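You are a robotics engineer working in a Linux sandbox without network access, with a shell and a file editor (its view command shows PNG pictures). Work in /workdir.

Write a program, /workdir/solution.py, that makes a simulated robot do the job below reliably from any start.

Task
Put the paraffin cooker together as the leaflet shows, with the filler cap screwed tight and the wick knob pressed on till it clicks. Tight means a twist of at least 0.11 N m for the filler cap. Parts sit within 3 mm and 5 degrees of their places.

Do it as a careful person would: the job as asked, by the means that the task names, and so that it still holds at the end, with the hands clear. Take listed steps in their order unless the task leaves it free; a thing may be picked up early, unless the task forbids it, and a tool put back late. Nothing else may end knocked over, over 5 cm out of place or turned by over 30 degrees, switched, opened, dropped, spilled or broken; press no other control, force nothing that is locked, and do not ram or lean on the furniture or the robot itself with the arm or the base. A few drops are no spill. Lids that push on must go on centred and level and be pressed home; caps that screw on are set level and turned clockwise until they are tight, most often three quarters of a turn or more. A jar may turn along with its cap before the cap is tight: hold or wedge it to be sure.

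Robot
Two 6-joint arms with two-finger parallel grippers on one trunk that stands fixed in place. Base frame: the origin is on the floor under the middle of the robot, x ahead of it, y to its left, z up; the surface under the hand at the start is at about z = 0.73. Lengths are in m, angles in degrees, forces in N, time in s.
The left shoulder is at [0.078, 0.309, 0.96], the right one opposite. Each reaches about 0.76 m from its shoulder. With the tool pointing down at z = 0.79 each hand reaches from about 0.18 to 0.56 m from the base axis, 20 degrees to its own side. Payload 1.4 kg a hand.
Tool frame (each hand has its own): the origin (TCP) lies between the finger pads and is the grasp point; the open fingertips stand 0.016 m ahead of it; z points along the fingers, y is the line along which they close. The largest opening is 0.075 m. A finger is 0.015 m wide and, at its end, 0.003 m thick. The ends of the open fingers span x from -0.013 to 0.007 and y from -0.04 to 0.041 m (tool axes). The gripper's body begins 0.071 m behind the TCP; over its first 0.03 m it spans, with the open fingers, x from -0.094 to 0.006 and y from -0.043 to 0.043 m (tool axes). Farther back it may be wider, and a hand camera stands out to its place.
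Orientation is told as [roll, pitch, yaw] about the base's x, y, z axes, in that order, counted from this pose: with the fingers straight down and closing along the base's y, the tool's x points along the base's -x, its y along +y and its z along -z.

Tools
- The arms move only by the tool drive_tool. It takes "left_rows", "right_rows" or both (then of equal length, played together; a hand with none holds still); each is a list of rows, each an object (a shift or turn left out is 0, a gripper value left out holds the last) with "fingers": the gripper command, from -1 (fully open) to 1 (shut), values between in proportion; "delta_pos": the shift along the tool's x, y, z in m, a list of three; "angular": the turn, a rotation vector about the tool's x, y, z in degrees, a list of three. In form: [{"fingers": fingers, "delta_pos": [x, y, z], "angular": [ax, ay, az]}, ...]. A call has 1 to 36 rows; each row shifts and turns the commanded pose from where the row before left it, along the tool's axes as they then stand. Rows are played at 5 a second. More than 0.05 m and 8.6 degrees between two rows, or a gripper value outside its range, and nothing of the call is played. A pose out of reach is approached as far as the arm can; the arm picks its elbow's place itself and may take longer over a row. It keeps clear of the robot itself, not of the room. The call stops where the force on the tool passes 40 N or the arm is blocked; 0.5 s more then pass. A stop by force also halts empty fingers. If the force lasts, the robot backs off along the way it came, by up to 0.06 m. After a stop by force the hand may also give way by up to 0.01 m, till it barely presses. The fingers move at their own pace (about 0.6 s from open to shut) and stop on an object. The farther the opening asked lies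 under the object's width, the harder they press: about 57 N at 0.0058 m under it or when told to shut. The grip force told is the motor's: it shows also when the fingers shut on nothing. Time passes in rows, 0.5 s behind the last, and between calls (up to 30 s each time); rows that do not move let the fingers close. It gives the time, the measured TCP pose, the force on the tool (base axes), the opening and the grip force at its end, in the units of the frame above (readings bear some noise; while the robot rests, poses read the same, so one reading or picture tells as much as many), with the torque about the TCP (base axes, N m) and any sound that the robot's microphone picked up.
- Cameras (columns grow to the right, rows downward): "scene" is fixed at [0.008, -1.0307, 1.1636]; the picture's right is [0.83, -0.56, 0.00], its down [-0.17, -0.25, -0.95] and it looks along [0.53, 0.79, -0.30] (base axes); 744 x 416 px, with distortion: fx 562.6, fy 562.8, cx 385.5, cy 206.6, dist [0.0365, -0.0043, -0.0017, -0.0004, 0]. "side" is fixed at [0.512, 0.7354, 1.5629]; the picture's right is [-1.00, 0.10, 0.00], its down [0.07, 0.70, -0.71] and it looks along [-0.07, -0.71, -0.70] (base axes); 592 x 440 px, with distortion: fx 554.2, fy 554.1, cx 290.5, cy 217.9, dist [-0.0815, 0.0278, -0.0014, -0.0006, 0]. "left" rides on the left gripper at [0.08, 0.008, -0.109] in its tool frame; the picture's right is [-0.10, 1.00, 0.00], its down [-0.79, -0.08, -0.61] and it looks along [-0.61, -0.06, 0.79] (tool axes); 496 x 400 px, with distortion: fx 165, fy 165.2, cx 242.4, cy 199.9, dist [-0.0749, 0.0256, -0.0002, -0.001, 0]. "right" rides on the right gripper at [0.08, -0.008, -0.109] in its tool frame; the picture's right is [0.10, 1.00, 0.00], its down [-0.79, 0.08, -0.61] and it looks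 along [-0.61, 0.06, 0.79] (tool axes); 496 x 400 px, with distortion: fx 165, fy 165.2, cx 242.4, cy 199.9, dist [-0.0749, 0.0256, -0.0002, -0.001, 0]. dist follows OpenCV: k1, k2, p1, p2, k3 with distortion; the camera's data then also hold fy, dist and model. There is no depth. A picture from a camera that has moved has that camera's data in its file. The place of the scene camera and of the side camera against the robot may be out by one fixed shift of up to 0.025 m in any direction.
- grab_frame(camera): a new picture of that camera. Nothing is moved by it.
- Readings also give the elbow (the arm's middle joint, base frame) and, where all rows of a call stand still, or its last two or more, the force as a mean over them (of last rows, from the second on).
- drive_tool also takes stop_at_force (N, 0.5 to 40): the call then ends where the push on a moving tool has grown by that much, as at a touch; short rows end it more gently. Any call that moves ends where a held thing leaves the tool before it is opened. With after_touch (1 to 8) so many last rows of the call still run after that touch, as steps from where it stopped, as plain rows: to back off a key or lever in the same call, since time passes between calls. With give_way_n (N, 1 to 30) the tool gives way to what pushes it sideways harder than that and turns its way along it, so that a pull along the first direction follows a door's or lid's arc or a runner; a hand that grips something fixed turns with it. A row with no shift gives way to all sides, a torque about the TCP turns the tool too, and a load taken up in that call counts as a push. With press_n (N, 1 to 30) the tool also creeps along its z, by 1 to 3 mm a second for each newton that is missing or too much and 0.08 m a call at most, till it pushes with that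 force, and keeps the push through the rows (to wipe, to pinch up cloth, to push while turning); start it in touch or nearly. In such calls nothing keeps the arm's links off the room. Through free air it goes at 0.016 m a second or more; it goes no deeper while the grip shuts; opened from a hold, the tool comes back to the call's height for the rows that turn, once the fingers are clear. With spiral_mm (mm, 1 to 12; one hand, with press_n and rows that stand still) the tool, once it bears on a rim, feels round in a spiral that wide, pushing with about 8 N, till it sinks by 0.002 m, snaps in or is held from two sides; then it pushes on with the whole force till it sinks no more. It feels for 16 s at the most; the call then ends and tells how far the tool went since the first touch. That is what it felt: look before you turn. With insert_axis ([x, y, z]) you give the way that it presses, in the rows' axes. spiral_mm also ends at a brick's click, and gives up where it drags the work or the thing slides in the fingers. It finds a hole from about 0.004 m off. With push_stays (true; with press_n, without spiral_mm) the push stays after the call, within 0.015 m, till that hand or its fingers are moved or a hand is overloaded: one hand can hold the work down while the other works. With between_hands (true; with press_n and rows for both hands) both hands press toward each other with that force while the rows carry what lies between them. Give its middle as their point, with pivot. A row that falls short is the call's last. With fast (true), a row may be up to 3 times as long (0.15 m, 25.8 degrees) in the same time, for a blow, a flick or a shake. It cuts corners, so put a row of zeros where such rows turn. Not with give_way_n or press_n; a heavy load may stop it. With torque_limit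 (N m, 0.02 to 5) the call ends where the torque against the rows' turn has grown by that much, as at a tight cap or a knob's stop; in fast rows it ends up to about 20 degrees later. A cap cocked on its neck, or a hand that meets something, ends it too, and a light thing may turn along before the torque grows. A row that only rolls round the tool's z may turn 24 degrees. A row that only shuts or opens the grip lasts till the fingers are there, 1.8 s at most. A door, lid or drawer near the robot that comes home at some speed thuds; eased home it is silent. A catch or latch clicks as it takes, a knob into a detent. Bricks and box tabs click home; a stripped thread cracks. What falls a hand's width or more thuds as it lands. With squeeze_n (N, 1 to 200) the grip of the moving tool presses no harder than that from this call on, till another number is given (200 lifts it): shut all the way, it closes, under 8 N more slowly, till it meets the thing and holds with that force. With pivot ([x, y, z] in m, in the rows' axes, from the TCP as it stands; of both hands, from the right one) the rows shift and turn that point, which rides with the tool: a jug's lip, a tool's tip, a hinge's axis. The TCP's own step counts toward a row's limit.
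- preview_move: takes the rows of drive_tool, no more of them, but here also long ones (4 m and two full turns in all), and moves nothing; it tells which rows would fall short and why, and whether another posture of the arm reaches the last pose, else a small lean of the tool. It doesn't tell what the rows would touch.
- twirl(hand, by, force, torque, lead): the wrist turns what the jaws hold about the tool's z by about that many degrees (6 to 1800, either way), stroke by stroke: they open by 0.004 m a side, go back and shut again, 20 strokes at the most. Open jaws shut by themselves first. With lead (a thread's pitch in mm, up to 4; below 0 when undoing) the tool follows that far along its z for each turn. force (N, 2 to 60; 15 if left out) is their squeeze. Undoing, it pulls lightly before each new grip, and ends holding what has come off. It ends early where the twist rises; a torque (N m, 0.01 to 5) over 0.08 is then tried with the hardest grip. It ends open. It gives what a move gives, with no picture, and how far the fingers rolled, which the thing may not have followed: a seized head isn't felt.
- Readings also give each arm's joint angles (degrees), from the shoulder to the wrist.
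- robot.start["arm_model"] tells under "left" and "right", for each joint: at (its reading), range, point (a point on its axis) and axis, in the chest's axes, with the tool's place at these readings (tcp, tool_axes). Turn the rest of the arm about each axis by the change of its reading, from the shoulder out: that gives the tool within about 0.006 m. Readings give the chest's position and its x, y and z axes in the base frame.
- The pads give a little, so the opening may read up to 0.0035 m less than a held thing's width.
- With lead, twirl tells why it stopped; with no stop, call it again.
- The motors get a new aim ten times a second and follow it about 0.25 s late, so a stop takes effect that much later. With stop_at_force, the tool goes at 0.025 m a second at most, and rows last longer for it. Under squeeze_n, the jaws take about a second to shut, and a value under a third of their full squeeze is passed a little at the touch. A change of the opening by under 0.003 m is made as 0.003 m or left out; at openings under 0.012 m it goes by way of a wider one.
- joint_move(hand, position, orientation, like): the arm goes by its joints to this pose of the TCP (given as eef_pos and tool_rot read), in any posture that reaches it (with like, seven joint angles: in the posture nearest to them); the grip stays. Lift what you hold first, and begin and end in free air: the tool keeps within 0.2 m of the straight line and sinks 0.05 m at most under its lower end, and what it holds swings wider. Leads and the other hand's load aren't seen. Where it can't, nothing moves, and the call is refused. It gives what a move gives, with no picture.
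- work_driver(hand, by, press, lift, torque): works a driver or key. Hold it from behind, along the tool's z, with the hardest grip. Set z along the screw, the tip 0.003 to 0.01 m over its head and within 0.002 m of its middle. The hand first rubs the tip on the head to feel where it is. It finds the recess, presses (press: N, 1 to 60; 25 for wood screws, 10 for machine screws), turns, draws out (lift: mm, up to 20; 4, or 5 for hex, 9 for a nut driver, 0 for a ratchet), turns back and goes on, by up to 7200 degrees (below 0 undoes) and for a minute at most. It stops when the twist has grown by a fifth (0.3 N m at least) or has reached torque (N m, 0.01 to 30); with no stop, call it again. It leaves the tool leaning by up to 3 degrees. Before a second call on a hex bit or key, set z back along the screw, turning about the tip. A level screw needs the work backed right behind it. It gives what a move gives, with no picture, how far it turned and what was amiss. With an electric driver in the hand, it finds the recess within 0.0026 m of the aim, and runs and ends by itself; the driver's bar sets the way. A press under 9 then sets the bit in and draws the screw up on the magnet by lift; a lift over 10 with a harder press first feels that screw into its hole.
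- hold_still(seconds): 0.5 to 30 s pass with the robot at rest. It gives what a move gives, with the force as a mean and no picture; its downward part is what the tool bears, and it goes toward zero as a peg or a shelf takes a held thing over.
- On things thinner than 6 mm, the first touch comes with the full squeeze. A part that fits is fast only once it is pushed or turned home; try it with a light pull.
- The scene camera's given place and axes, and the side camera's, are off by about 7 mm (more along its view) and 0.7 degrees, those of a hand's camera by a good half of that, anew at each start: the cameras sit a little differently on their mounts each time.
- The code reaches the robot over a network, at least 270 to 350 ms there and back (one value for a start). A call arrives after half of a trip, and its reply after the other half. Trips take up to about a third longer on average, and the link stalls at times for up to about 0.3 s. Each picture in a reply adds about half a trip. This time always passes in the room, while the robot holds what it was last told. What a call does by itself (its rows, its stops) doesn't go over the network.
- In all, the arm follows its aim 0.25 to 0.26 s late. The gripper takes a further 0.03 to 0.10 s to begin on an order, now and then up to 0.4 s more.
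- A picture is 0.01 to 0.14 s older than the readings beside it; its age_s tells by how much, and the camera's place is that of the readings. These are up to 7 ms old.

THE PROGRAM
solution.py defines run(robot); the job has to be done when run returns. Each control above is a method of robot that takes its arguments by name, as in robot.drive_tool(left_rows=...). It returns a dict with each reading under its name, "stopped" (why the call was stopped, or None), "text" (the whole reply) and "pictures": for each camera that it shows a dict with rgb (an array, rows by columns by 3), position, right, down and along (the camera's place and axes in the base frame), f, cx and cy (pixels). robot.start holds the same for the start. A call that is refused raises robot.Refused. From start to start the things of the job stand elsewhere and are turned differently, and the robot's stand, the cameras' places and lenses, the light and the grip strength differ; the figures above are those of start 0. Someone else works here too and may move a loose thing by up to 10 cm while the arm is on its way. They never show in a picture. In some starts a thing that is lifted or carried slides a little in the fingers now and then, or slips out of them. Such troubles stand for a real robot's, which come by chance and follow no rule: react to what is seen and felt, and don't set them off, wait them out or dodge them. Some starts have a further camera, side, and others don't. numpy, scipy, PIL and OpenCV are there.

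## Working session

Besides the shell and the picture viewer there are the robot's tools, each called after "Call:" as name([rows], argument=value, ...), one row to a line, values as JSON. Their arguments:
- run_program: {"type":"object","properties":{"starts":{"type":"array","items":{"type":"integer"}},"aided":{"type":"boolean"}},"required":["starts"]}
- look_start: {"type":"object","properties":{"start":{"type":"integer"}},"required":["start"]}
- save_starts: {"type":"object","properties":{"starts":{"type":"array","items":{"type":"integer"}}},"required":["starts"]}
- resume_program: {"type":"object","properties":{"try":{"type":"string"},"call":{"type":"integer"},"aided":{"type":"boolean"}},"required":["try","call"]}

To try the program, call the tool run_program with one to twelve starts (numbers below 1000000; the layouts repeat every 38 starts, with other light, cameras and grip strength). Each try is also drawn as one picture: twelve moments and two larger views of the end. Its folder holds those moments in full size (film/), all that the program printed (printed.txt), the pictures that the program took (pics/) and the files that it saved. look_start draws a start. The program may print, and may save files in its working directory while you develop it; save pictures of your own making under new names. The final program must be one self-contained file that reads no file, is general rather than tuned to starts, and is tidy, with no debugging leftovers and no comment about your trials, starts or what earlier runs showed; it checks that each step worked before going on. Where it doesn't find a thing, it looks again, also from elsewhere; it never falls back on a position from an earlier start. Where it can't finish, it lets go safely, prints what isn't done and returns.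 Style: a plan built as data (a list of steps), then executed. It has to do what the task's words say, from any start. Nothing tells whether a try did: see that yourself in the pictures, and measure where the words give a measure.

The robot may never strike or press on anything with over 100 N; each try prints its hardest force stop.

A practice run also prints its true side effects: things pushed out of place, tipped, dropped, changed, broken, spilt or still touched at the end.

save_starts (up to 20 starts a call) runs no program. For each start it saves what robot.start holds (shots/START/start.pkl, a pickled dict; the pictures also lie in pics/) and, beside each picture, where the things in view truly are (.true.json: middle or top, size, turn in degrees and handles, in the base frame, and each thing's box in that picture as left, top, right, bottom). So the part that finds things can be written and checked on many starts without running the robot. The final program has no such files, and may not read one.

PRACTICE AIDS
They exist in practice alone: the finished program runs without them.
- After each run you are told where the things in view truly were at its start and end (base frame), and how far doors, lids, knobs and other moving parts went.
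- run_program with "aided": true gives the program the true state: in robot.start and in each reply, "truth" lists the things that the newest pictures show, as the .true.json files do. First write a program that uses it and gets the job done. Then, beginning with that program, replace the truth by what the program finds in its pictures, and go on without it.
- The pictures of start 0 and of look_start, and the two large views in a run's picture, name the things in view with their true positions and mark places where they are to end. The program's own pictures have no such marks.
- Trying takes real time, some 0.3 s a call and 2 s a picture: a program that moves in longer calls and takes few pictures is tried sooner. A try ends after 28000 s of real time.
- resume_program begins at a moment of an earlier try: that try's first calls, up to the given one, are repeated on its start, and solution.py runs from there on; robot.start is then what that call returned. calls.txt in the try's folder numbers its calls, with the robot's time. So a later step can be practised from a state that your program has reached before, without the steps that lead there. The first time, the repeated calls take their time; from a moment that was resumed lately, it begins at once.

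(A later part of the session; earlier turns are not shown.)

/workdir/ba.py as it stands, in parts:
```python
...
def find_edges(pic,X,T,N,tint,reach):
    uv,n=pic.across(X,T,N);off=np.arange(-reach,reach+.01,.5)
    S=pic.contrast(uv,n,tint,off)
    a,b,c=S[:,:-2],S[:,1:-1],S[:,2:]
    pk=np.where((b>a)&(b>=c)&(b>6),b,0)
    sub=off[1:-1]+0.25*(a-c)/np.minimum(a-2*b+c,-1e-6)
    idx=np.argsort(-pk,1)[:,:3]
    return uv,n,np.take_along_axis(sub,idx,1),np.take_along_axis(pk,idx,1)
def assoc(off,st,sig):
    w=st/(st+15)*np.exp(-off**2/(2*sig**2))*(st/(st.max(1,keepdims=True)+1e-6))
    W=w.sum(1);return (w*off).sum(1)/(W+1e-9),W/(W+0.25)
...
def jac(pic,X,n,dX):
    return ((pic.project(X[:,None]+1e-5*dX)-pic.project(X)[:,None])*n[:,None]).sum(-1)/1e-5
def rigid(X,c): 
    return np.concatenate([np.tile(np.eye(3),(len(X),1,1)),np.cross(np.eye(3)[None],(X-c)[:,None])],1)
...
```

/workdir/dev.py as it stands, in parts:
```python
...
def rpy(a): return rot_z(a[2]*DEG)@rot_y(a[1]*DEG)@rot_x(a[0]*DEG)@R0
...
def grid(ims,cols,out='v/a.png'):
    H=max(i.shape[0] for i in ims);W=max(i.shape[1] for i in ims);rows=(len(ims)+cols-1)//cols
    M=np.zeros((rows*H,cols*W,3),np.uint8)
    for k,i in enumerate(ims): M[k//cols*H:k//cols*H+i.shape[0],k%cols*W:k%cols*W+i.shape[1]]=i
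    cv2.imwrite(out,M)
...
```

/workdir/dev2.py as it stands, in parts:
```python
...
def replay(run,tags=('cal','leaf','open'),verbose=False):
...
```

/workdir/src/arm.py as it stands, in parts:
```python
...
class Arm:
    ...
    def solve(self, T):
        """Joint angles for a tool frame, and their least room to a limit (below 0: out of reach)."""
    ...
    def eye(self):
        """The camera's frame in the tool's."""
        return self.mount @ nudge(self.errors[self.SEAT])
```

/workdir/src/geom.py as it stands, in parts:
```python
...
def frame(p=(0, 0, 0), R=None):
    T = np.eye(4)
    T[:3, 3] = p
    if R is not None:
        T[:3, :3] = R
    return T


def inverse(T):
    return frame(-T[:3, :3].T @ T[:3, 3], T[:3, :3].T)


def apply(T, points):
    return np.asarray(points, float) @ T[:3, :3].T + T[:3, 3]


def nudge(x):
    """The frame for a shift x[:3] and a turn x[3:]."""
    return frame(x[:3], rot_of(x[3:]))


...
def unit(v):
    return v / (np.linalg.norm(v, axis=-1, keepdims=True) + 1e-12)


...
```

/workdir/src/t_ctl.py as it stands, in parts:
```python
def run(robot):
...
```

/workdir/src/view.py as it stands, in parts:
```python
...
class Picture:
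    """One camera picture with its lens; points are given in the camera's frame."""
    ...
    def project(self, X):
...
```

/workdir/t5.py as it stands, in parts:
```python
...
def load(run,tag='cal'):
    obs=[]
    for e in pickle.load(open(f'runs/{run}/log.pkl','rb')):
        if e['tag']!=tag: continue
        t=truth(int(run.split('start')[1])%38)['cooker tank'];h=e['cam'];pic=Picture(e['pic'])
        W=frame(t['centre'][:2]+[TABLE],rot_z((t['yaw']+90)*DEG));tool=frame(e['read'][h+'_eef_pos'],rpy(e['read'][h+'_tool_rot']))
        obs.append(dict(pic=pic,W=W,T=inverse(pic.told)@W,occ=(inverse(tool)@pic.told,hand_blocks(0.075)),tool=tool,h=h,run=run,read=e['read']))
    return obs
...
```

View /workdir/v/a.png

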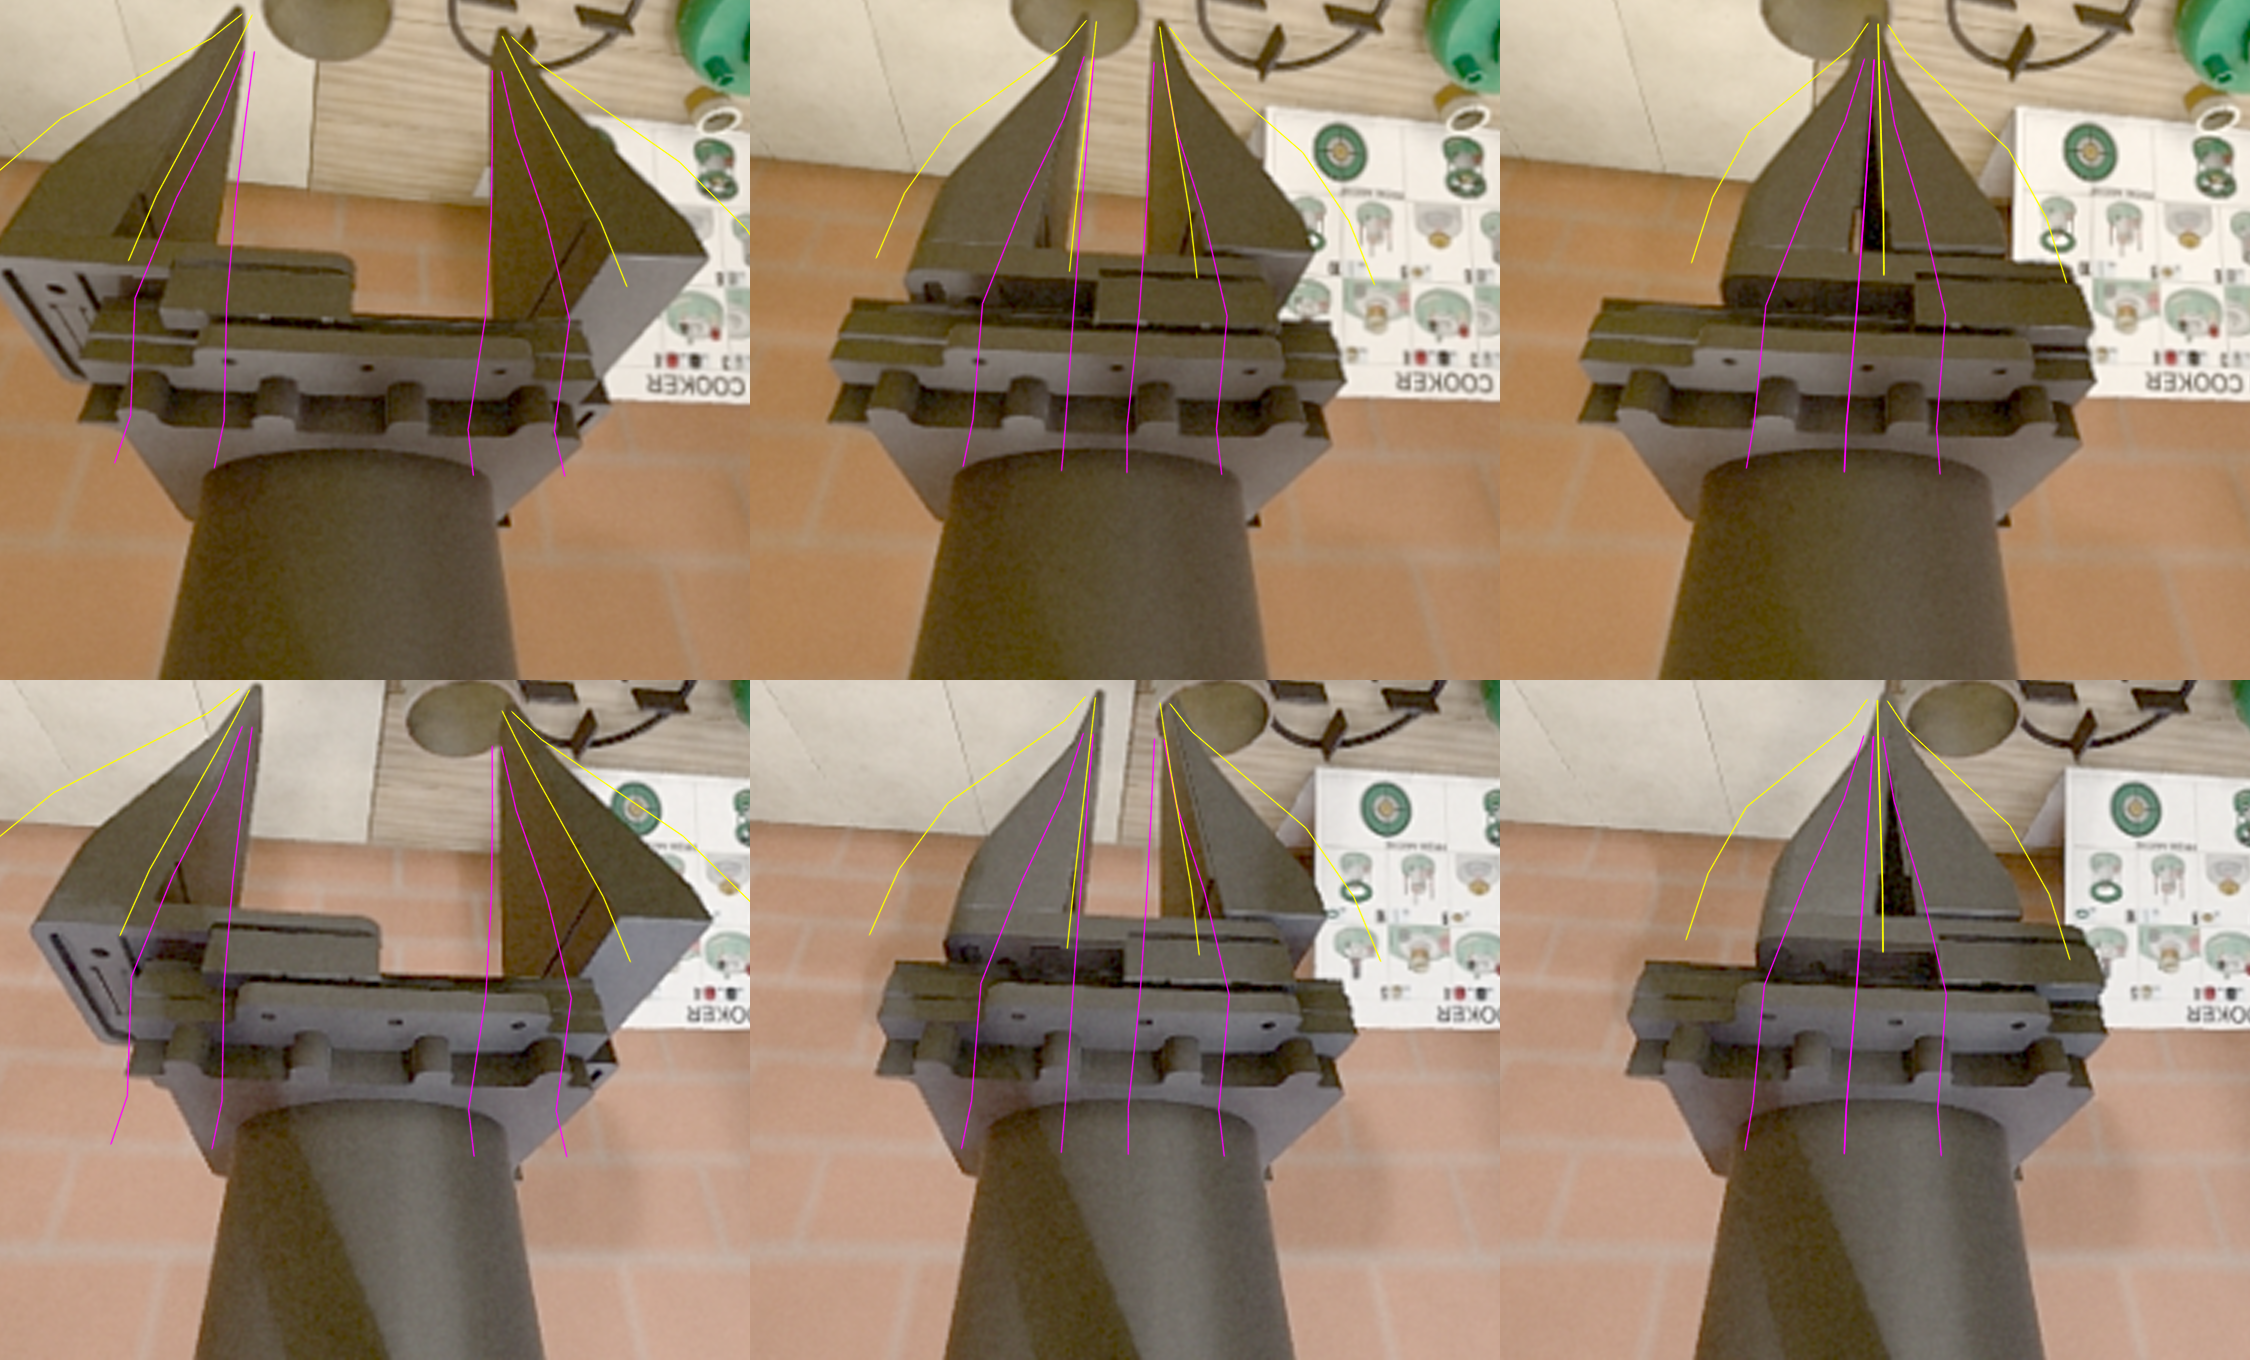

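```bash
cd /workdir; cat ba.py; cat runs/005_start0/printed.txt | head -50; cat src/t_ctl.py
```

```text
from dev import *
def find_edges(pic,X,T,N,tint,reach):
    uv,n=pic.across(X,T,N);off=np.arange(-reach,reach+.01,.5)
    S=pic.contrast(uv,n,tint,off)
    a,b,c=S[:,:-2],S[:,1:-1],S[:,2:]
    pk=np.where((b>a)&(b>=c)&(b>6),b,0)
    sub=off[1:-1]+0.25*(a-c)/np.minimum(a-2*b+c,-1e-6)
    idx=np.argsort(-pk,1)[:,:3]
    return uv,n,np.take_along_axis(sub,idx,1),np.take_along_axis(pk,idx,1)
def assoc(off,st,sig):
    w=st/(st+15)*np.exp(-off**2/(2*sig**2))*(st/(st.max(1,keepdims=True)+1e-6))
    W=w.sum(1);return (w*off).sum(1)/(W+1e-9),W/(W+0.25)
def visible(pic,T,shape,occ,spacing=3):
    eye=inverse(T)[:3,3]
    E=edge_points(shape,eye,spacing*np.linalg.norm(eye)/pic.focal[0])
    X=apply(T,E[:,:3]);k=pic.inside(pic.project(X),6)&(X[:,2]>0.3*np.linalg.norm(X,axis=1))
    if occ is not None:
        Tt,blocks=occ;P=apply(Tt,X)
        for b in blocks: k&=~(b.first_hit(P,Tt[:3,3]-P,0.004)<1)
    return E[k],X[k]
def jac(pic,X,n,dX):
    return ((pic.project(X[:,None]+1e-5*dX)-pic.project(X)[:,None])*n[:,None]).sum(-1)/1e-5
def rigid(X,c): 
    return np.concatenate([np.tile(np.eye(3),(len(X),1,1)),np.cross(np.eye(3)[None],(X-c)[:,None])],1)
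def coarse(pic,T,shape,occ,span):
    E,X=visible(pic,T,shape,occ,5)
    if len(E)<20: return T
    uv,n=pic.across(X,E[:,3:6]@T[:3,:3].T,E[:,6:9]@T[:3,:3].T)
    g=np.arange(-span,span+.1,1.);sh=np.stack(np.meshgrid(g,g),-1).reshape(-1,2)
    P=uv[None]+sh[:,None];S=edge_strength(pic.sample(P-1.5*n)-pic.sample(P+1.5*n),E[None,:,9].astype(int))
    sc=(S/(np.abs(S)+25)).mean(1);d=sh[sc.argmax()]
    c=T[:3,3]+T[:3,2]*0.05;J=np.array([(pic.project(c+1e-5*np.cross(a,c))-pic.project(c))/1e-5 for a in np.eye(3)]+[c*1e3]and[(pic.project(c+1e-5*np.cross(a,c))-pic.project(c))/1e-5 for a in np.eye(3)]).T
    w=np.linalg.lstsq(np.vstack([J,c*1e3]),np.r_[d,0],rcond=None)[0]
    return frame(R=rot_of(w))@T
def system(pic,T,shape,occ,sig):
    E,X=visible(pic,T,shape,occ)
    if len(E)<10: return None
    uv,n,off,st=find_edges(pic,X,E[:,3:6]@T[:3,:3].T,E[:,6:9]@T[:3,:3].T,E[:,9].astype(int),max(2,round(2.5*sig)))
    r,w=assoc(off,st,sig)
    return E,X,n,r,w,jac(pic,X,n,rigid(X,0))
PR=np.diag(1/np.array([.02]*3+[.1]*3)**2)
def fit(pic,T,shape,occ,sigs=(4,4,3,3,2,2,1.5,1.5,1,1,.8,.8,.8)):
    for sig in sigs:
        o=system(pic,T,shape,occ,sig)
        if o is None: return T,0,None
        E,X,n,r,w,J=o;H=J.T@(J*w[:,None])
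        T=nudge(np.linalg.solve(H+PR,J.T@(w*r)))@T
    return T,w.mean(),H
def geo_jac(make,g,names,E):
    base=make(g);P=E[:,:3];best=np.full(len(P),9.);li=np.zeros(len(P),int);si=li.copy();tt=np.zeros(len(P))
    for i,L in enumerate(base):
        if not isinstance(L,Lathe): continue
        q=P-L.at;rz=np.c_[np.hypot(q[:,0],q[:,1]),q[:,2]]
        for j in range(len(L.rz)-1):
            d=L.rz[j+1]-L.rz[j];t=np.clip((rz-L.rz[j])@d/(d@d),0,1);e=np.linalg.norm(rz-L.rz[j]-t[:,None]*d,axis=1)
            m=e<best;best[m]=e[m];li[m]=i;si[m]=j;tt[m]=t[m]
    out=np.zeros((len(P),len(names),3))
    for k,nm in enumerate(names):
        alt=make({**g,nm:g[nm]+1e-2})
        for i,(L,A) in enumerate(zip(base,alt)):
            m=(li==i)&(best<1e-5)
            if not m.any(): continue
            d=(A.rz-L.rz)/1e-2;dd=d[si[m]]*(1-tt[m,None])+d[si[m]+1]*tt[m,None]
            out[m,k]=(A.at-L.at)/1e-2+unit((P[m]-L.at)*[1,1,0])*dd[:,:1]+UP*dd[:,1:]
    return out
def bundle(obs,make,g,names,its=8,sig=.8,prior=1.0):
    g0=dict(g)
    for it in range(its):
        shape=make(g);A=np.eye(len(names))/prior**2*10;b=np.array([g0[k]-g[k] for k in names])/prior**2*10;keep=[];Q=[]
        for o in obs:
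            s=system(o['pic'],o['T'],shape,o['occ'],sig)
            if s is None: continue
            E,X,n,r,w,J=s;G=jac(o['pic'],X,n,geo_jac(make,g,names,E)@o['T'][:3,:3].T)
            Hi=np.linalg.inv(J.T@(J*w[:,None])+o.get('PR',PR));B=J.T@(G*w[:,None]);c=J.T@(w*r)
            A+=G.T@(G*w[:,None])-B.T@Hi@B;b+=G.T@(w*r)-B.T@Hi@c;keep.append((o,Hi,B,c));Q.append(w.mean());o['q']=w.mean()
        d=np.linalg.solve(A,b)*1.3
        for k,v in zip(names,d): g[k]=round(float(g[k]+v),3)
        for o,Hi,B,c in keep: o['T']=nudge(Hi@(c-B@d))@o['T']
    print('q',np.mean(Q),{k:round(g[k],1) for k in names});return g
def run(robot):
    import sys
    d=Dev(robot);h='right'
    out=open('out.txt','w');sys.stdout,keep=out,sys.stdout
    def sh(t):
        r=d.last;p,R=d.pose(h);print(t,'lag',np.round((p-d.cmd[h][0])*1e3,1),np.round(rv(R@d.cmd[h][1].T)/D,1),'z',r[h+'_eef_pos'][2],'F',r[h+'_ft_force'],r.get(h+'_mean force',''),r[h+'_moment'])
    d.swing('left',[0.28,0.46,1.0],rpy([0,-15,0]))
    P=np.array([0.50,-0.40,0.86]);R=rpy([0,-20,0])
    d.swing(h,P,R);sh('arr')
    for ax in(0,1):
        for i in range(6):
            P[ax]+=0.0005;d.line(h,P);sh(f'+{ax}')
        for i in range(6):
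            P[ax]-=0.0005;d.line(h,P);sh(f'-{ax}')
    for i in range(6):
        P[2]-=0.004;d.line(h,P);sh('down')
    d.last=robot.hold_still(seconds=3);sh('hold')
    P[2]=0.77;d.line(h,P,fingers=1);sh('low')
    P[2]=0.72;r=d.line(h,P,step=0.004,stop_at_force=4);sh('touch');print([l for l in r['text'].split('\n') if not l.startswith(('left','chest','right_'))])
    P=d.cmd[h][0].copy()
    for i in range(5):
        P[2]-=0.002;d.line(h,P);sh('push')
    for i in range(7):
        P[2]+=0.002;d.line(h,P);sh('up')
    r=d.drive(h,[d.cmd[h]]*8,press_n=8);sh('press');print([l for l in r['text'].split('\n') if not l.startswith(('left','chest','right_'))])
    d.drive(h,[d.cmd[h]]*2);sh('zero')
    P=d.cmd[h][0]+[0,0,0.05];d.line(h,P);sh('up')
    sys.stdout=keep;out.close()
```

```bash
cd /workdir; cat > t11.py <<'E'
from ba import *
exec(open('src/arm.py').read())
obs=[]
for s in range(38):
    st=pickle.load(open(f'shots/{s}/start.pkl','rb'))
    for h in('left','right'):
        p=Picture(st['pictures'][h]);rd=frame(st[h+'_eef_pos'],rpy(st[h+'_tool_rot']))
        obs.append(dict(g=(s,h),p=p,eye=inverse(rd)@p.told,op=st[h+'_opening']))
for run in('004_start36','004_start2','004_start4'):
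    for e in pickle.load(open(f'runs/{run}/log.pkl','rb')):
        if e['tag']!='open': continue
        h=e['cam'];rd=frame(e['read'][h+'_eef_pos'],rpy(e['read'][h+'_tool_rot']));p=Picture(e['pic'])
        obs.append(dict(g=(int(run.split('start')[1]),h),p=p,eye=inverse(rd)@p.told,op=e['read'][h+'_opening'],w=5))
print(np.array([o['eye'][:3,3]*1e3 for o in obs[:12]]))
Z=np.array([16,8,0,-10,-20,-30,-40,-50,-59.])
g=np.r_[np.interp(-Z,[-16,0,20,40,59],[-8,-20,-36,-57,-92]),np.interp(-Z,[-16,59],[6,13]),np.interp(-Z,[-16,0,59],[3,5.5,25]),16.]
g0=g.copy();n=len(Z)
def pts(g,op):
    xa,xb,tb=g[:n],g[n:2*n],g[2*n:3*n];out=[];zz=Z.copy();zz[0]=g[-1]
    u=np.arange(.25,n-1,.5);I=lambda v:np.interp(u,np.arange(n),v)
    for s in(-1,1):
        for x,y,o,lim in((xa,0*xa,(0,-s,0),6),(xb,tb,(0,s,0),8)):
            P=np.c_[x,s*(op/MM/2+y),zz];T=unit(np.diff(P,axis=0))[u.astype(int)]
            out.append(np.c_[np.c_[I(P[:,0]),I(P[:,1]),I(P[:,2])]*MM,T,np.tile(o,(len(u),1))][u<lim])
        out.append([[xb[0]*MM,s*(op/2+tb[0]*MM/2),zz[0]*MM,0,1,0,0,0,1]])
    return np.concatenate(out)
seat={o['g']:np.zeros(6) for o in obs};SP=np.diag(1/np.array([.0025,.0025,.005]+[.5*DEG]*3)**2)*.3
for it,sig in enumerate([4,4,4,3,3,3,2,2,2,1.5,1.5,1,1,1,.8,.8,.8,.8]):
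    A=np.eye(len(g))*.3/3**2;b=(g0-g)*.3/3**2;G={k:[SP.copy(),np.zeros((6,len(g))),-SP@v] for k,v in seat.items()};Q=[]
    for o in obs:
        E=pts(g,o['op']);dE=np.stack([(pts(g+d*1e-3,o['op'])[:,:3]-E[:,:3])/1e-3 for d in np.eye(len(g))],1)
        T=inverse(o['eye']@nudge(seat[o['g']]));X=apply(T,E[:,:3]);R=T[:3,:3];p=o['p']
        uv,nn,off,st=find_edges(p,X,E[:,3:6]@R.T,E[:,6:9]@R.T,np.full(len(E),DARK),max(2,round(2.5*sig)))
        r,w=assoc(off,st,sig)
        if o['op']<0.03: w=w*(E[:,7]*E[:,1]>=0)
        Q.append(w.mean());w=w*o.get('w',1)
        J=-jac(p,X,nn,rigid(X,0));Gm=jac(p,X,nn,dE@R.T)
        H=G[o['g']];H[0]+=J.T@(J*w[:,None]);H[1]+=J.T@(Gm*w[:,None]);H[2]+=J.T@(w*r)
        A+=Gm.T@(Gm*w[:,None]);b+=Gm.T@(w*r)
    for H,B,c in G.values(): Hi=np.linalg.inv(H);A-=B.T@Hi@B;b-=B.T@Hi@c
    d=np.linalg.solve(A,b)*(it>1);g=g+d
    for k,(H,B,c) in G.items(): seat[k]=seat[k]+np.linalg.solve(H,c-B@d)
print(np.mean(Q));print(g[:-1].reshape(3,-1),g[-1]);S=np.array(list(seat.values()));print(S.mean(0)*[1e3,1e3,1e3,57,57,57],S.std(0)*[1e3,1e3,1e3,57,57,57])
for s in(36,2,4):
    for h in('left','right'): print(s,h,seat[s,h]*[1e3,1e3,1e3,57,57,57])
ims=[]
for o in obs[:3]+obs[76:94:6]+obs[78:94:6]:
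    p=o['p'];im=cv2.resize((255*(p.rgb[...,::-1]/255)**.5).astype('u1'),None,fx=3,fy=3,interpolation=cv2.INTER_CUBIC)
    for a in (p.project(apply(inverse(o['eye']@nudge(seat[o['g']])),pts(g,o['op'])[:,:3]))+.5)*3-.5: cv2.circle(im,tuple((a*16).astype(int).tolist()),24,(0,255,255),-1,cv2.LINE_AA,4)
    ims.append(im[500:900,330:1130])
grid(ims,3)
E
python3 t11.py; python3 -c "
from dev2 import *
for r in('004_start36','004_start2','004_start4'): replay(r)"
```

```text
[[  79.87    7.53 -108.9 ]
 [  80.44   -9.53 -110.13]
 [  80.37    8.3  -108.86]
 [  79.23   -6.18 -110.31]
 [  80.12    8.15 -109.  ]
 [  79.22   -6.99 -110.09]
 [  80.48    7.66 -108.87]
 [  81.33   -7.18 -110.12]
 [  80.26    8.46 -108.92]
 [  79.32   -6.45 -110.24]
 [  80.37    8.06 -108.73]
 [  79.52   -6.38 -109.76]]
0.6778684873841231
[[ -6.53 -13.37 -19.92 -25.88 -32.39 -38.57 -47.04 -75.42 -92.  ]
 [  6.64   6.47   6.75   6.48   6.73   6.69   6.37   6.74   7.9 ]
 [  2.13   3.64   4.88   6.78  10.54  14.85  19.3   22.93  22.65]] 15.815155413904996
[-0.18 -0.67  2.89  0.02  0.09  0.11] [2.3  2.68 5.25 0.23 0.42 0.24]
36 left [ 0.38  0.4   3.97 -0.03  0.06  0.6 ]
36 right [0.45 1.89 4.24 0.5  0.46 0.23]
2 left [ 4.9   0.63 -4.69  0.2  -0.04 -0.1 ]
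2 right [-3.1   1.07 -3.23 -0.06  0.16  0.51]
4 left [-2.41  1.52  3.72 -0.34 -0.34  0.81]
4 right [-0.72 -3.52 14.59  0.53  0.17  0.24]
004_start36 left off [-0.15  1.11 -0.53 -2.12  1.85 -0.89] base [-11.3   -0.1   -1.54] [ 0.26 -1.31 -0.34] k [0.05 0.27 0.32 0.52] seat [-0.99  3.72  1.15] [-0.34  0.36  0.27]
004_start36 right off [ 0.25  0.75  0.43  3.39 -1.26 -1.73] base [15.24  1.49 -0.72] [-0.19 -0.74  0.17] k [0.01 0.27 0.5  0.36] seat [-0.19  1.11 -1.29] [ 0.02  0.25 -0.08]
rest [0.33 0.36 0.29] [0.12 0.12 0.09]
004_start2 left off [-0.11  0.18  0.45 -1.08  0.26 -1.41] base [-3.09  1.28 -0.02] [ 0.1  -0.44  0.02] k [0.02 0.1  0.06 0.61] seat [ 3.35  3.42 -8.79] [ 0.23  0.51 -0.69]
004_start2 right off [-0.26  0.51  0.21  1.05  0.85  0.13] base [ 4.4  -1.84 -0.67] [-0.16 -0.43 -0.03] k [-0.01  0.06  0.47  0.53] seat [-0.52  2.45 -6.62] [-0.38 -0.02  0.36]
rest [0.41 0.25 0.34] [0.08 0.1  0.09]
004_start4 left off [ 0.52  0.34 -0.64 -3.65 -1.61  1.94] base [-21.57  -3.05  -1.08] [ 0.54 -0.44  0.43] k [0.01 0.08 0.23 0.58] seat [-2.17  3.47 -0.24] [-0.62 -0.    0.91]
004_start4 right off [-0.08  0.47 -0.19 -2.    1.14  0.37] base [-10.07  -2.79  -0.15] [-0.03 -0.56 -0.02] k [0.01 0.01 0.44 0.43] seat [ 1.01 -1.81 10.52] [ 0.05  0.08 -0.04]
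rest [0.26 0.32 0.24] [0.1  0.1  0.09]
```

View /workdir/v/a.png

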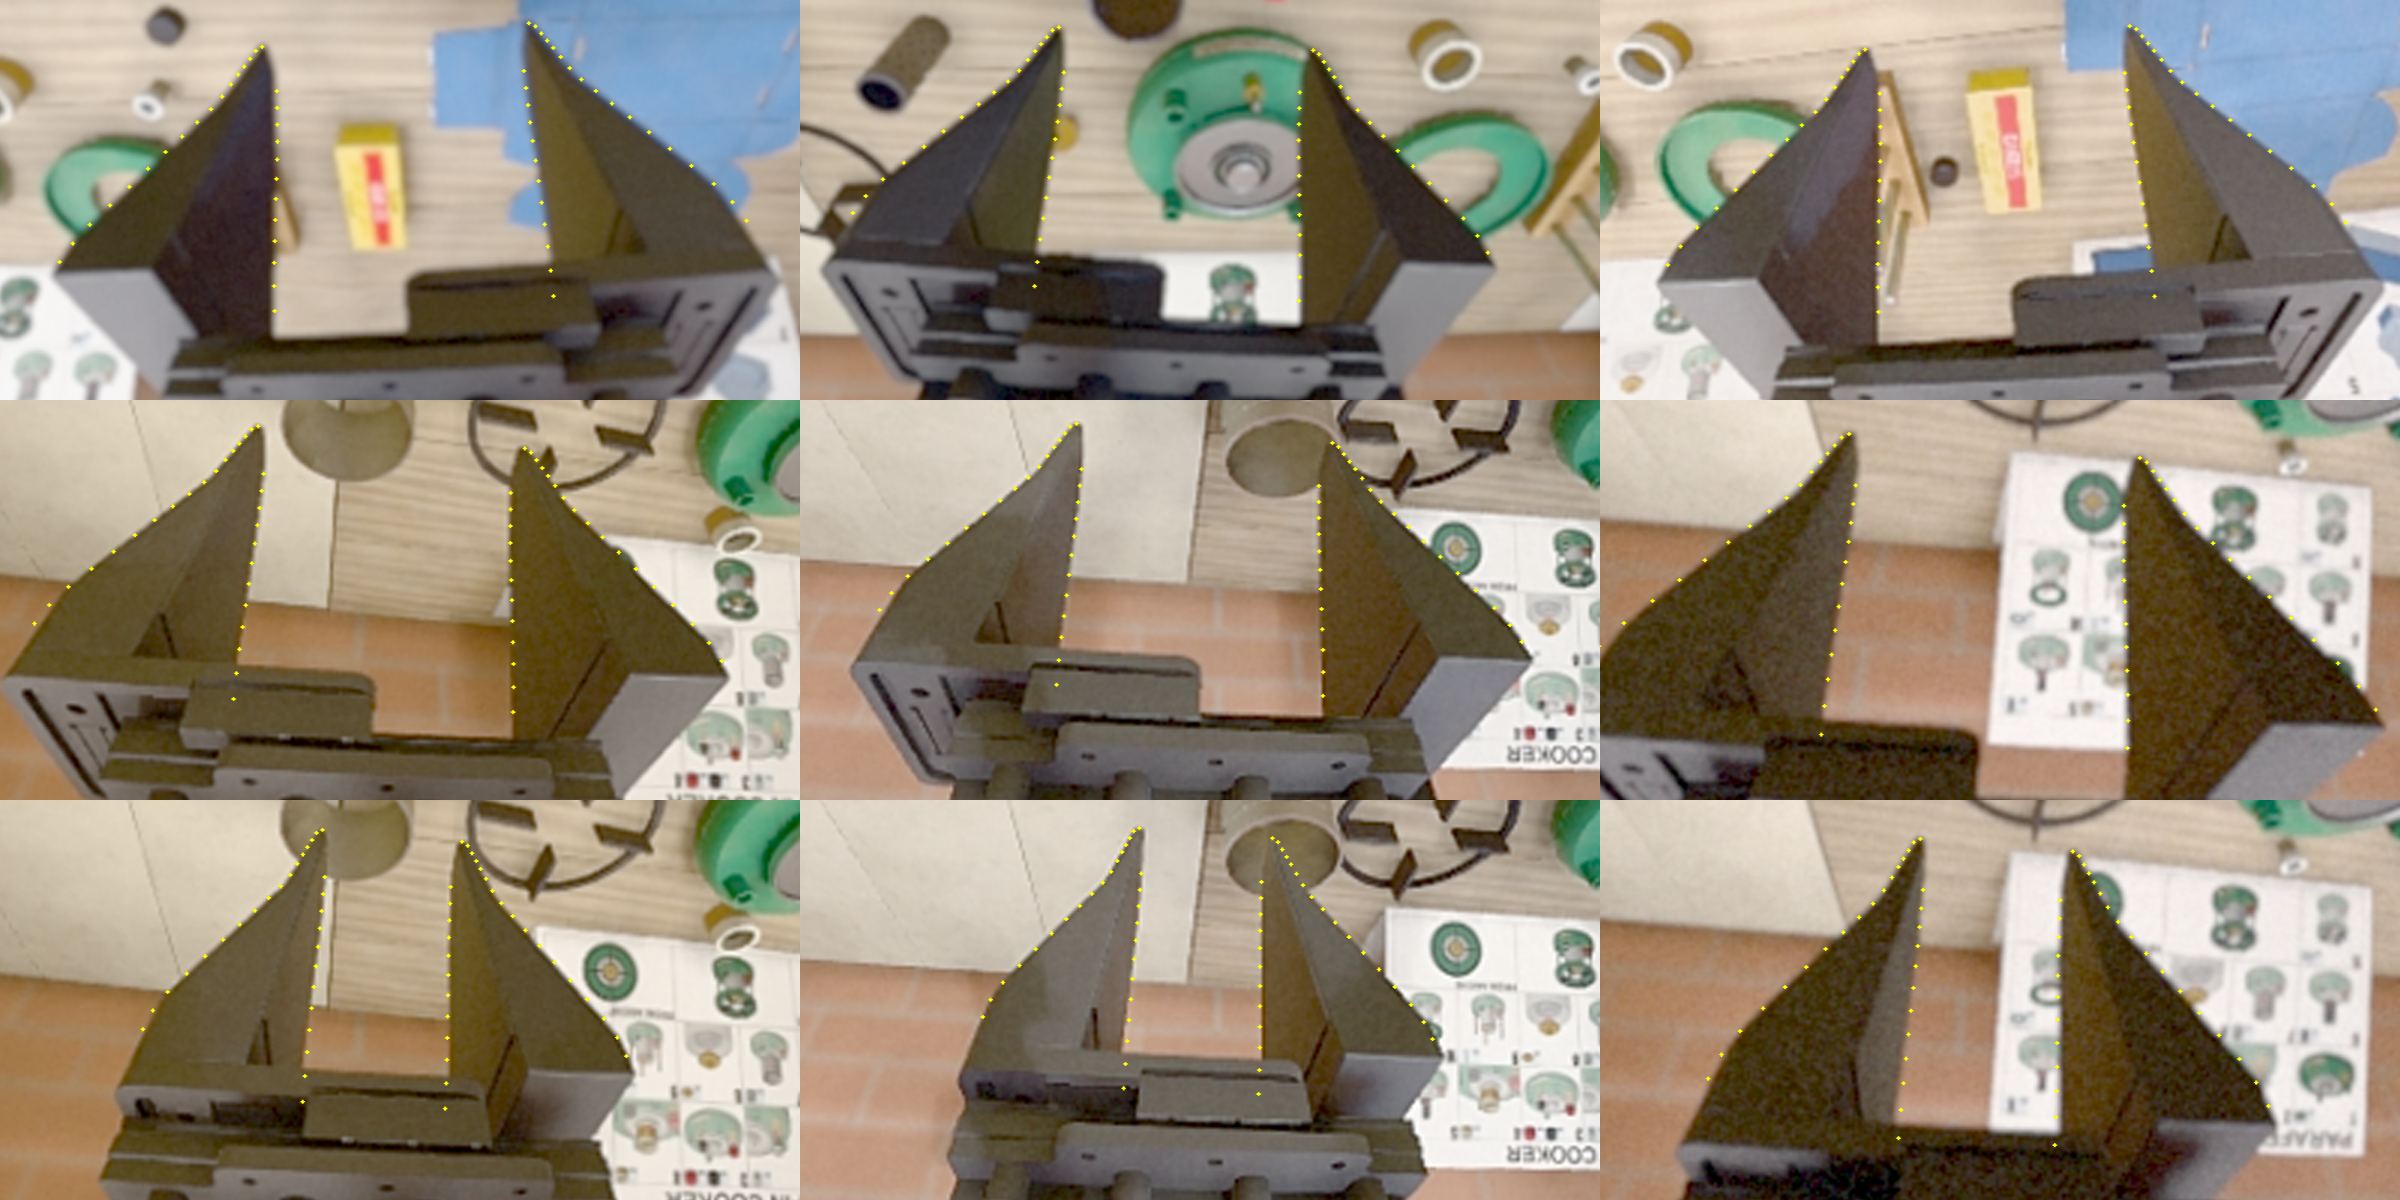

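```bash
cd /workdir; python3 - <<'E'
s=open('t11.py').read()
s=s.replace("[3,5.5,25]),16.]","[3,5.5,25]),0,0,0,16.]")
s=s.replace("P=np.c_[x,s*(op/MM/2+y),zz]","P=np.c_[x,s*(op/MM/2*(1+g[-3]/100)+g[-2]/3+y)+g[-4]/3,zz]")
s=s.replace("(xa,0*xa,(0,-s,0),6),(xb,tb,(0,s,0),8)","(xa,0*xa,(0,-s,0),5),(xb,tb,(0,s,0),6)")
s=s.replace("s*(op/2+tb[0]*MM/2)","s*(op/2*(1+g[-3]/100)+g[-2]/3*MM+tb[0]*MM/2)+g[-4]/3*MM")
s=s.replace("print(g[:-1].reshape(3,-1),g[-1])","print(g[:-4].reshape(3,-1),g[-4:])")
s=s.replace("    d=np.linalg.solve(A,b)*(it>1)","""    M=sum(-np.linalg.solve(H,B) for H,B,c in G.values())/len(G);m=sum(seat[k]+np.linalg.solve(H,c) for k,(H,B,c) in G.items())/len(G)
    A+=M.T@SP@M*76*30;b-=M.T@SP@m*76*30
    d=np.linalg.solve(A,b)*(it>1)""")
open('t11.py','w').write(s)
E
python3 t11.py | tail -12
```

```text
 [  79.52   -6.38 -109.76]]
0.699838037079745
[[-10.53 -18.26 -24.13 -30.16 -36.41 -42.58 -57.   -75.42 -92.  ]
 [  5.7    5.65   6.09   5.92   6.72   6.35   6.85  12.16  13.  ]
 [  1.7    3.22   4.38   6.13   9.2   13.95  17.43  22.03  25.  ]] [ 0.31  2.68  1.82 16.36]
[-0.08 -0.01  0.02  0.    0.08  0.1 ] [1.95 2.62 5.45 0.24 0.24 0.27]
36 left [ 0.28  0.61  1.24 -0.24  0.24  0.83]
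36 right [1.53 2.81 0.5  0.42 0.04 0.24]
2 left [ 3.96  1.23 -8.13  0.07  0.48  0.1 ]
2 right [-2.27  2.14 -7.1  -0.09 -0.2   0.42]
4 left [-3.48  2.25  1.04 -0.34  0.13  0.87]
4 right [ 0.25 -2.41 11.25  0.58 -0.27  0.15]
```

```bash
cd /workdir; cat runs/005_start0/out.txt | cut -c1-170; cat runs/005_start0/calls.txt | tail -5 | cut -c1-250
```

```text
arr lag [-0.8 -0.  -0.4] [-0.2 -0.   0. ] z 0.8596 F [-2.7, 1.2, -0.8]  [0.0, 0.02, 0.0]
+0 lag [-1.3 -0.1 -0.2] [-0.3 -0.  -0. ] z 0.8598 F [-1.6, 0.7, -0.3]  [0.03, -0.01, 0.02]
+0 lag [-0.4 -0.2  0. ] [-0.3 -0.1 -0. ] z 0.86 F [-1.7, -0.8, 0.0]  [-0.01, -0.01, 0.0]
+0 lag [ 0.4 -0.5 -0.3] [-0.3 -0.2 -0. ] z 0.8597 F [-1.4, 0.1, -0.6]  [0.02, 0.03, 0.0]
+0 lag [ 0.  -0.5 -0.3] [-0.3 -0.2 -0. ] z 0.8597 F [-2.1, 0.4, -0.5]  [0.0, -0.02, -0.01]
+0 lag [ 0.2 -0.3  0.2] [-0.3 -0.2  0.1] z 0.8602 F [-1.6, 0.8, 0.3]  [-0.02, 0.01, 0.05]
+0 lag [ 0.5 -0.1  0. ] [-0.3 -0.2  0.1] z 0.86 F [-1.8, 0.7, -0.9]  [0.0, -0.04, 0.0]
-0 lag [ 0.9 -0.2  0.3] [-0.3 -0.2  0.1] z 0.8603 F [0.7, 0.1, -0.1]  [-0.02, -0.03, -0.01]
-0 lag [ 1.4 -0.2  0.2] [-0.3 -0.2  0.1] z 0.8602 F [-0.2, -0.4, 0.0]  [0.01, -0.03, -0.02]
-0 lag [ 0.3 -0.5 -0.3] [-0.3 -0.1 -0. ] z 0.8597 F [1.8, -0.1, -0.1]  [0.01, 0.0, -0.01]
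-0 lag [-0.5 -0.4 -1.2] [-0.2  0.1  0. ] z 0.8588 F [1.2, -0.2, -0.1]  [0.0, 0.03, -0.02]
-0 lag [ 0.  -0.4 -1.2] [-0.2  0.1  0. ] z 0.8588 F [1.5, -0.7, -1.3]  [0.02, -0.01, 0.0]
-0 lag [-0.8 -0.3 -1. ] [-0.2  0.1  0. ] z 0.859 F [1.0, -0.8, 0.3]  [0.0, 0.01, -0.01]
+1 lag [-0.8 -0.7 -1. ] [-0.2  0.1  0. ] z 0.859 F [2.0, -0.9, 0.0]  [-0.01, -0.02, -0.04]
+1 lag [-0.5  0.1 -1.2] [-0.2  0.1  0.1] z 0.8588 F [0.1, 0.5, 0.0]  [-0.01, 0.02, 0.02]
+1 lag [-0.5 -0.5 -1. ] [-0.2  0.1  0.1] z 0.859 F [0.9, -0.7, 0.1]  [0.01, 0.01, -0.02]
+1 lag [-0.7 -0.6 -1.5] [-0.2  0.1  0.2] z 0.8585 F [0.7, -0.2, 0.1]  [0.0, 0.01, 0.0]
+1 lag [-0.5  0.2 -1.5] [-0.2  0.1  0.3] z 0.8585 F [0.2, -1.0, -1.0]  [0.0, 0.02, 0.02]
+1 lag [-0.5 -0.3 -1.4] [-0.2  0.1  0.3] z 0.8586 F [0.5, 0.3, -0.3]  [-0.03, -0.01, 0.0]
-1 lag [-0.5  0.2 -1.4] [-0.2  0.1  0.3] z 0.8586 F [1.0, -0.3, -0.3]  [-0.06, 0.01, -0.04]
-1 lag [-0.3 -0.1 -0.7] [-0.2  0.1  0.2] z 0.8593 F [-0.2, -0.1, -0.8]  [-0.02, 0.02, -0.01]
-1 lag [-0.3  0.4 -0.7] [-0.2 -0.   0.2] z 0.8593 F [-0.3, 0.3, -0.4]  [0.04, 0.01, -0.04]
-1 lag [-0.1 -0.4 -0.5] [-0.2 -0.   0.1] z 0.8595 F [-0.4, 1.3, 0.1]  [-0.01, 0.0, 0.0]
-1 lag [-0.1  0.2 -0.5] [-0.3 -0.   0.1] z 0.8595 F [0.8, 0.4, 0.1]  [-0.01, 0.02, 0.02]
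-1 lag [-0.1  0.6 -0.5] [-0.3 -0.   0.1] z 0.8595 F [-0.5, 0.4, -1.2]  [0.01, -0.05, -0.01]
down lag [-0.1  0.1  0.7] [-0.3 -0.   0.1] z 0.8567 F [0.6, 0.6, 1.4]  [0.0, 0.01, 0.0]
down lag [ 0.  -0.6  0.4] [-0.2 -0.   0.1] z 0.8524 F [-2.5, 1.4, 0.2]  [0.0, 0.07, -0.02]
down lag [-0.3 -0.2  0.8] [-0.2 -0.   0.1] z 0.8488 F [0.1, 0.7, 1.3]  [0.0, 0.02, 0.01]
down lag [0.6 0.1 0.3] [-0.3 -0.1  0.1] z 0.8443 F [0.1, 0.4, 1.0]  [-0.02, 0.05, 0.01]
down lag [0.1 0.  0.2] [-0.2 -0.   0.1] z 0.8402 F [0.9, 0.9, 1.7]  [-0.01, 0.02, -0.01]
down lag [-0.4 -0.1  1. ] [-0.2 -0.   0.1] z 0.837 F [0.1, -0.2, -0.1]  [-0.02, 0.02, -0.01]
hold lag [-0.6  0.   0.9] [-0.2 -0.   0.1] z 0.8369 F [-0.9, -0.2, 0.1] [-0.22, 0.24, 0.43] [0.03, -0.01, -0.01]
low lag [ 0.3 -0.3  0.7] [ 0.1 -0.2  0.1] z 0.7707 F [0.6, 0.1, 0.9]  [0.02, 0.0, 0.0]
STOP stopped in row 9 (right hand): the force on the tool changed by as much as was asked; the commanded pose now lies on the row's line, as far along as the tool got []
touch lag [0. 0. 0.] [0. 0. 0.] z 0.7465 F [1.6, 0.5, 0.9]  [0.0, 0.04, -0.02]
['time: 43.8', "right joints allow a turn about the tool's z of: [130.0, -100.0]", "stopped in row 9 (right hand): the force on the tool changed by as much as was asked; 
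push lag [-0.1 -0.4  1.5] [0. 0. 0.] z 0.746 F [-0.8, 0.6, 5.7]  [0.0, 0.04, 0.01]
push lag [-0.2 -0.3  3.1] [-0.  -0.  -0.1] z 0.7456 F [-1.8, 0.1, 6.8]  [0.01, 0.02, -0.01]
push lag [-0.4 -0.4  4.5] [-0.  -0.  -0.1] z 0.745 F [-2.4, 0.4, 11.1]  [0.0, 0.06, 0.03]
push lag [-0.5 -0.3  6. ] [-0.   0.1 -0.1] z 0.7445 F [-3.1, 0.3, 14.5]  [-0.05, 0.07, 0.03]
push lag [-0.8 -0.2  7.2] [-0.   0.1 -0.1] z 0.7437 F [-3.4, 0.6, 19.6]  [-0.02, 0.07, 0.0]
up lag [-0.4  0.2  6.1] [-0.   0.1  0. ] z 0.7446 F [-2.1, 0.2, 16.4]  [0.0, 0.06, 0.0]
up lag [-0.3  0.1  4.6] [0.1 0.  0. ] z 0.7451 F [-0.9, 1.7, 13.0]  [0.01, 0.08, 0.01]
up lag [0.1 0.2 2.9] [0. 0. 0.] z 0.7454 F [-2.6, -0.5, 9.4]  [-0.01, 0.02, 0.02]
up lag [0.2 0.2 1.3] [0. 0. 0.] z 0.7458 F [-1.1, -0.1, 6.6]  [-0.01, 0.01, 0.02]
up lag [0.4 0.4 0.2] [ 0.  -0.1 -0. ] z 0.7467 F [-0.4, -0.2, 1.5]  [-0.01, -0.03, 0.02]
up lag [ 0.  -0.4 -1.4] [ 0.  -0.1 -0.1] z 0.7471 F [0.5, -1.1, -0.7]  [-0.01, 0.0, 0.0]
up lag [-0.4 -0.3 -1.7] [ 0.  -0.1 -0.1] z 0.7488 F [-0.3, -0.4, 0.1]  [0.03, -0.07, 0.0]
press lag [ 1.3  0.2 -5.1] [0.2 0.4 0.1] z 0.7454 F [-3.8, 0.5, 9.5] [-3.65, 0.61, 6.91] [0.03, 0.02, -0.04]
['time: 59.0', "right joints allow a turn about the tool's z of: [130.0, -100.0]"]
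zero lag [ 1.3  0.2 -5.1] [0.2 0.4 0.1] z 0.7454 F [-4.9, 0.8, 9.9] [-4.27, 1.02, 9.11] [0.03, 0.02, 0.03]
up lag [ 2.5 -0.6 -9.5] [ 0.1  0.  -0.1] z 0.791 F [0.3, 0.0, -0.6]  [-0.01, -0.03, -0.01]
46 55.5 s drive_tool
47 56.5 s drive_tool
48 59.0 s drive_tool
49 60.3 s drive_tool
50 61.5 s drive_tool
```

```bash
cd /workdir; cat > t12.py <<'E'
from dev import *
names=set();L={}
for s in range(38):
    L[s]={}
    for f in sorted(glob.glob(f'shots/{s}/pics/*.true.json')):
        for t in json.load(open(f))['things']: L[s][(t['name'],tuple(t['centre']))]=t
    L[s]=list(L[s].values())
pickle.dump(L,open('v/layouts.pkl','wb'))
from collections import defaultdict
P=defaultdict(list)
for s in L:
    for t in L[s]: P[t['name']].append(t['centre']+[t.get('yaw',0)]+t.get('size',[0,0,0]))
for k,v in P.items():
    v=np.array(v);print(f'{k:32s}',len(v),'x',v[:,0].min(),v[:,0].max(),'y',v[:,1].min(),v[:,1].max(),'size',v[0,4:]*1e3)
gaps=[]
for s in L:
    T=[t for t in L[s] if 'size' in t and t['size'][0]==t['size'][1] and t['name']!='cooker leg']
    for i,a in enumerate(T):
        for b in T[:i]: gaps.append((np.hypot(*(np.array(a['centre'])-b['centre'])[:2])-a['size'][0]/2-b['size'][0]/2,s,a['name'],b['name']))
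print(sorted(gaps)[:5]);print([[t['yaw'] for t in L[s] if t['name']=='cooker top'] for s in L])
st=pickle.load(open('shots/0/start.pkl','rb'));print({k:v for k,v in st['pictures']['left'].items() if k!='rgb'});print([k for k in st])
E
python3 t12.py
```

```text
cooker tank                      38 x 0.288 0.543 y -0.206 0.009 size [196. 196.  86.]
wick carrier                     38 x 0.208 0.53 y -0.405 0.425 size [45. 45. 38.]
inner flame tube                 38 x 0.207 0.639 y -0.552 0.083 size [36. 36. 85.]
outer flame tube                 38 x 0.21 0.518 y -0.52 -0.062 size [60. 60. 84.]
burner jacket                    38 x 0.199 0.69 y -0.631 -0.377 size [100. 100.  94.]
flame spreader                   38 x 0.238 0.647 y -0.586 -0.083 size [48. 48. 27.]
filler strainer                  38 x 0.236 0.696 y -0.213 0.389 size [24. 24. 32.]
cooker leg                       152 x 0.31 0.645 y 0.185 0.385 size [ 12.  12. 125.]
cooker top                       38 x 0.392 0.597 y 0.029 0.234 size [198. 198.  28.]
pot stand                        38 x 0.411 0.615 y -0.523 -0.21 size [185. 185.  30.]
filler cap                       38 x 0.215 0.783 y -0.16 0.421 size [34. 34. 23.]
wick knob                        38 x 0.193 0.759 y -0.059 0.447 size [30. 30. 19.]
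blue mailer right front ear      14 x 0.324 0.374 y 0.453 0.603 size [0. 0. 0.]
blue mailer right inner wall     17 x 0.307 0.407 y 0.385 0.585 size [0. 0. 0.]
candle pack                      3 x 0.372 0.472 y 0.348 0.498 size [150.  55.  36.]
cooker leaflet                   2 x 0.667 0.671 y -0.06 -0.045 size [420. 193. 265.]
[(np.float64(0.020496932486473482), 30, 'pot stand', 'burner jacket'), (np.float64(0.02207521077003062), 2, 'pot stand', 'burner jacket'), (np.float64(0.022328520717210865), 21, 'cooker top', 'cooker tank'), (np.float64(0.02264841809717706), 7, 'pot stand', 'burner jacket'), (np.float64(0.024244511901275818), 11, 'wick knob', 'filler strainer')]
[[-91.0], [-89.0], [-91.0], [-87.0], [-90.0], [-90.0], [-91.0], [-86.0], [-88.0], [100.0], [-92.0], [-90.0], [-89.0], [-90.0], [3.0], [-174.0], [-95.0], [-91.0], [-93.0], [-94.0], [-88.0], [-92.0], [-86.0], [-89.0], [-90.0], [-94.0], [-96.0], [-90.0], [-90.0], [-91.0], [-82.0], [-90.0], [-90.0], [-95.0], [-94.0], [-87.0], [-89.0], [-92.0]]
{'position': array([0.2 , 0.45, 1.08]), 'right': array([0.09, 1.  , 0.01]), 'down': array([ 0.79, -0.08,  0.61]), 'along': array([ 0.61, -0.05, -0.79]), 'f': 165.0, 'cx': 242.4, 'cy': 199.9, 'fy': 165.2, 'dist': array([-0.07,  0.03, -0.  , -0.  ,  0.  ]), 'model': 'radial', 'age_s': 0.097}
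['stopped', 'text', 'time', 'left_eef_pos', 'left_tool_rot', 'left_ft_force', 'left_moment', 'left_opening', 'left_grasp_force', 'left_joint angles', 'left_elbow', 'right_eef_pos', 'right_tool_rot', 'right_ft_force', 'right_moment', 'right_opening', 'right_grasp_force', 'right_joint angles', 'right_elbow', 'chest position', 'chest axes', 'pictures', 'arm_model']
```

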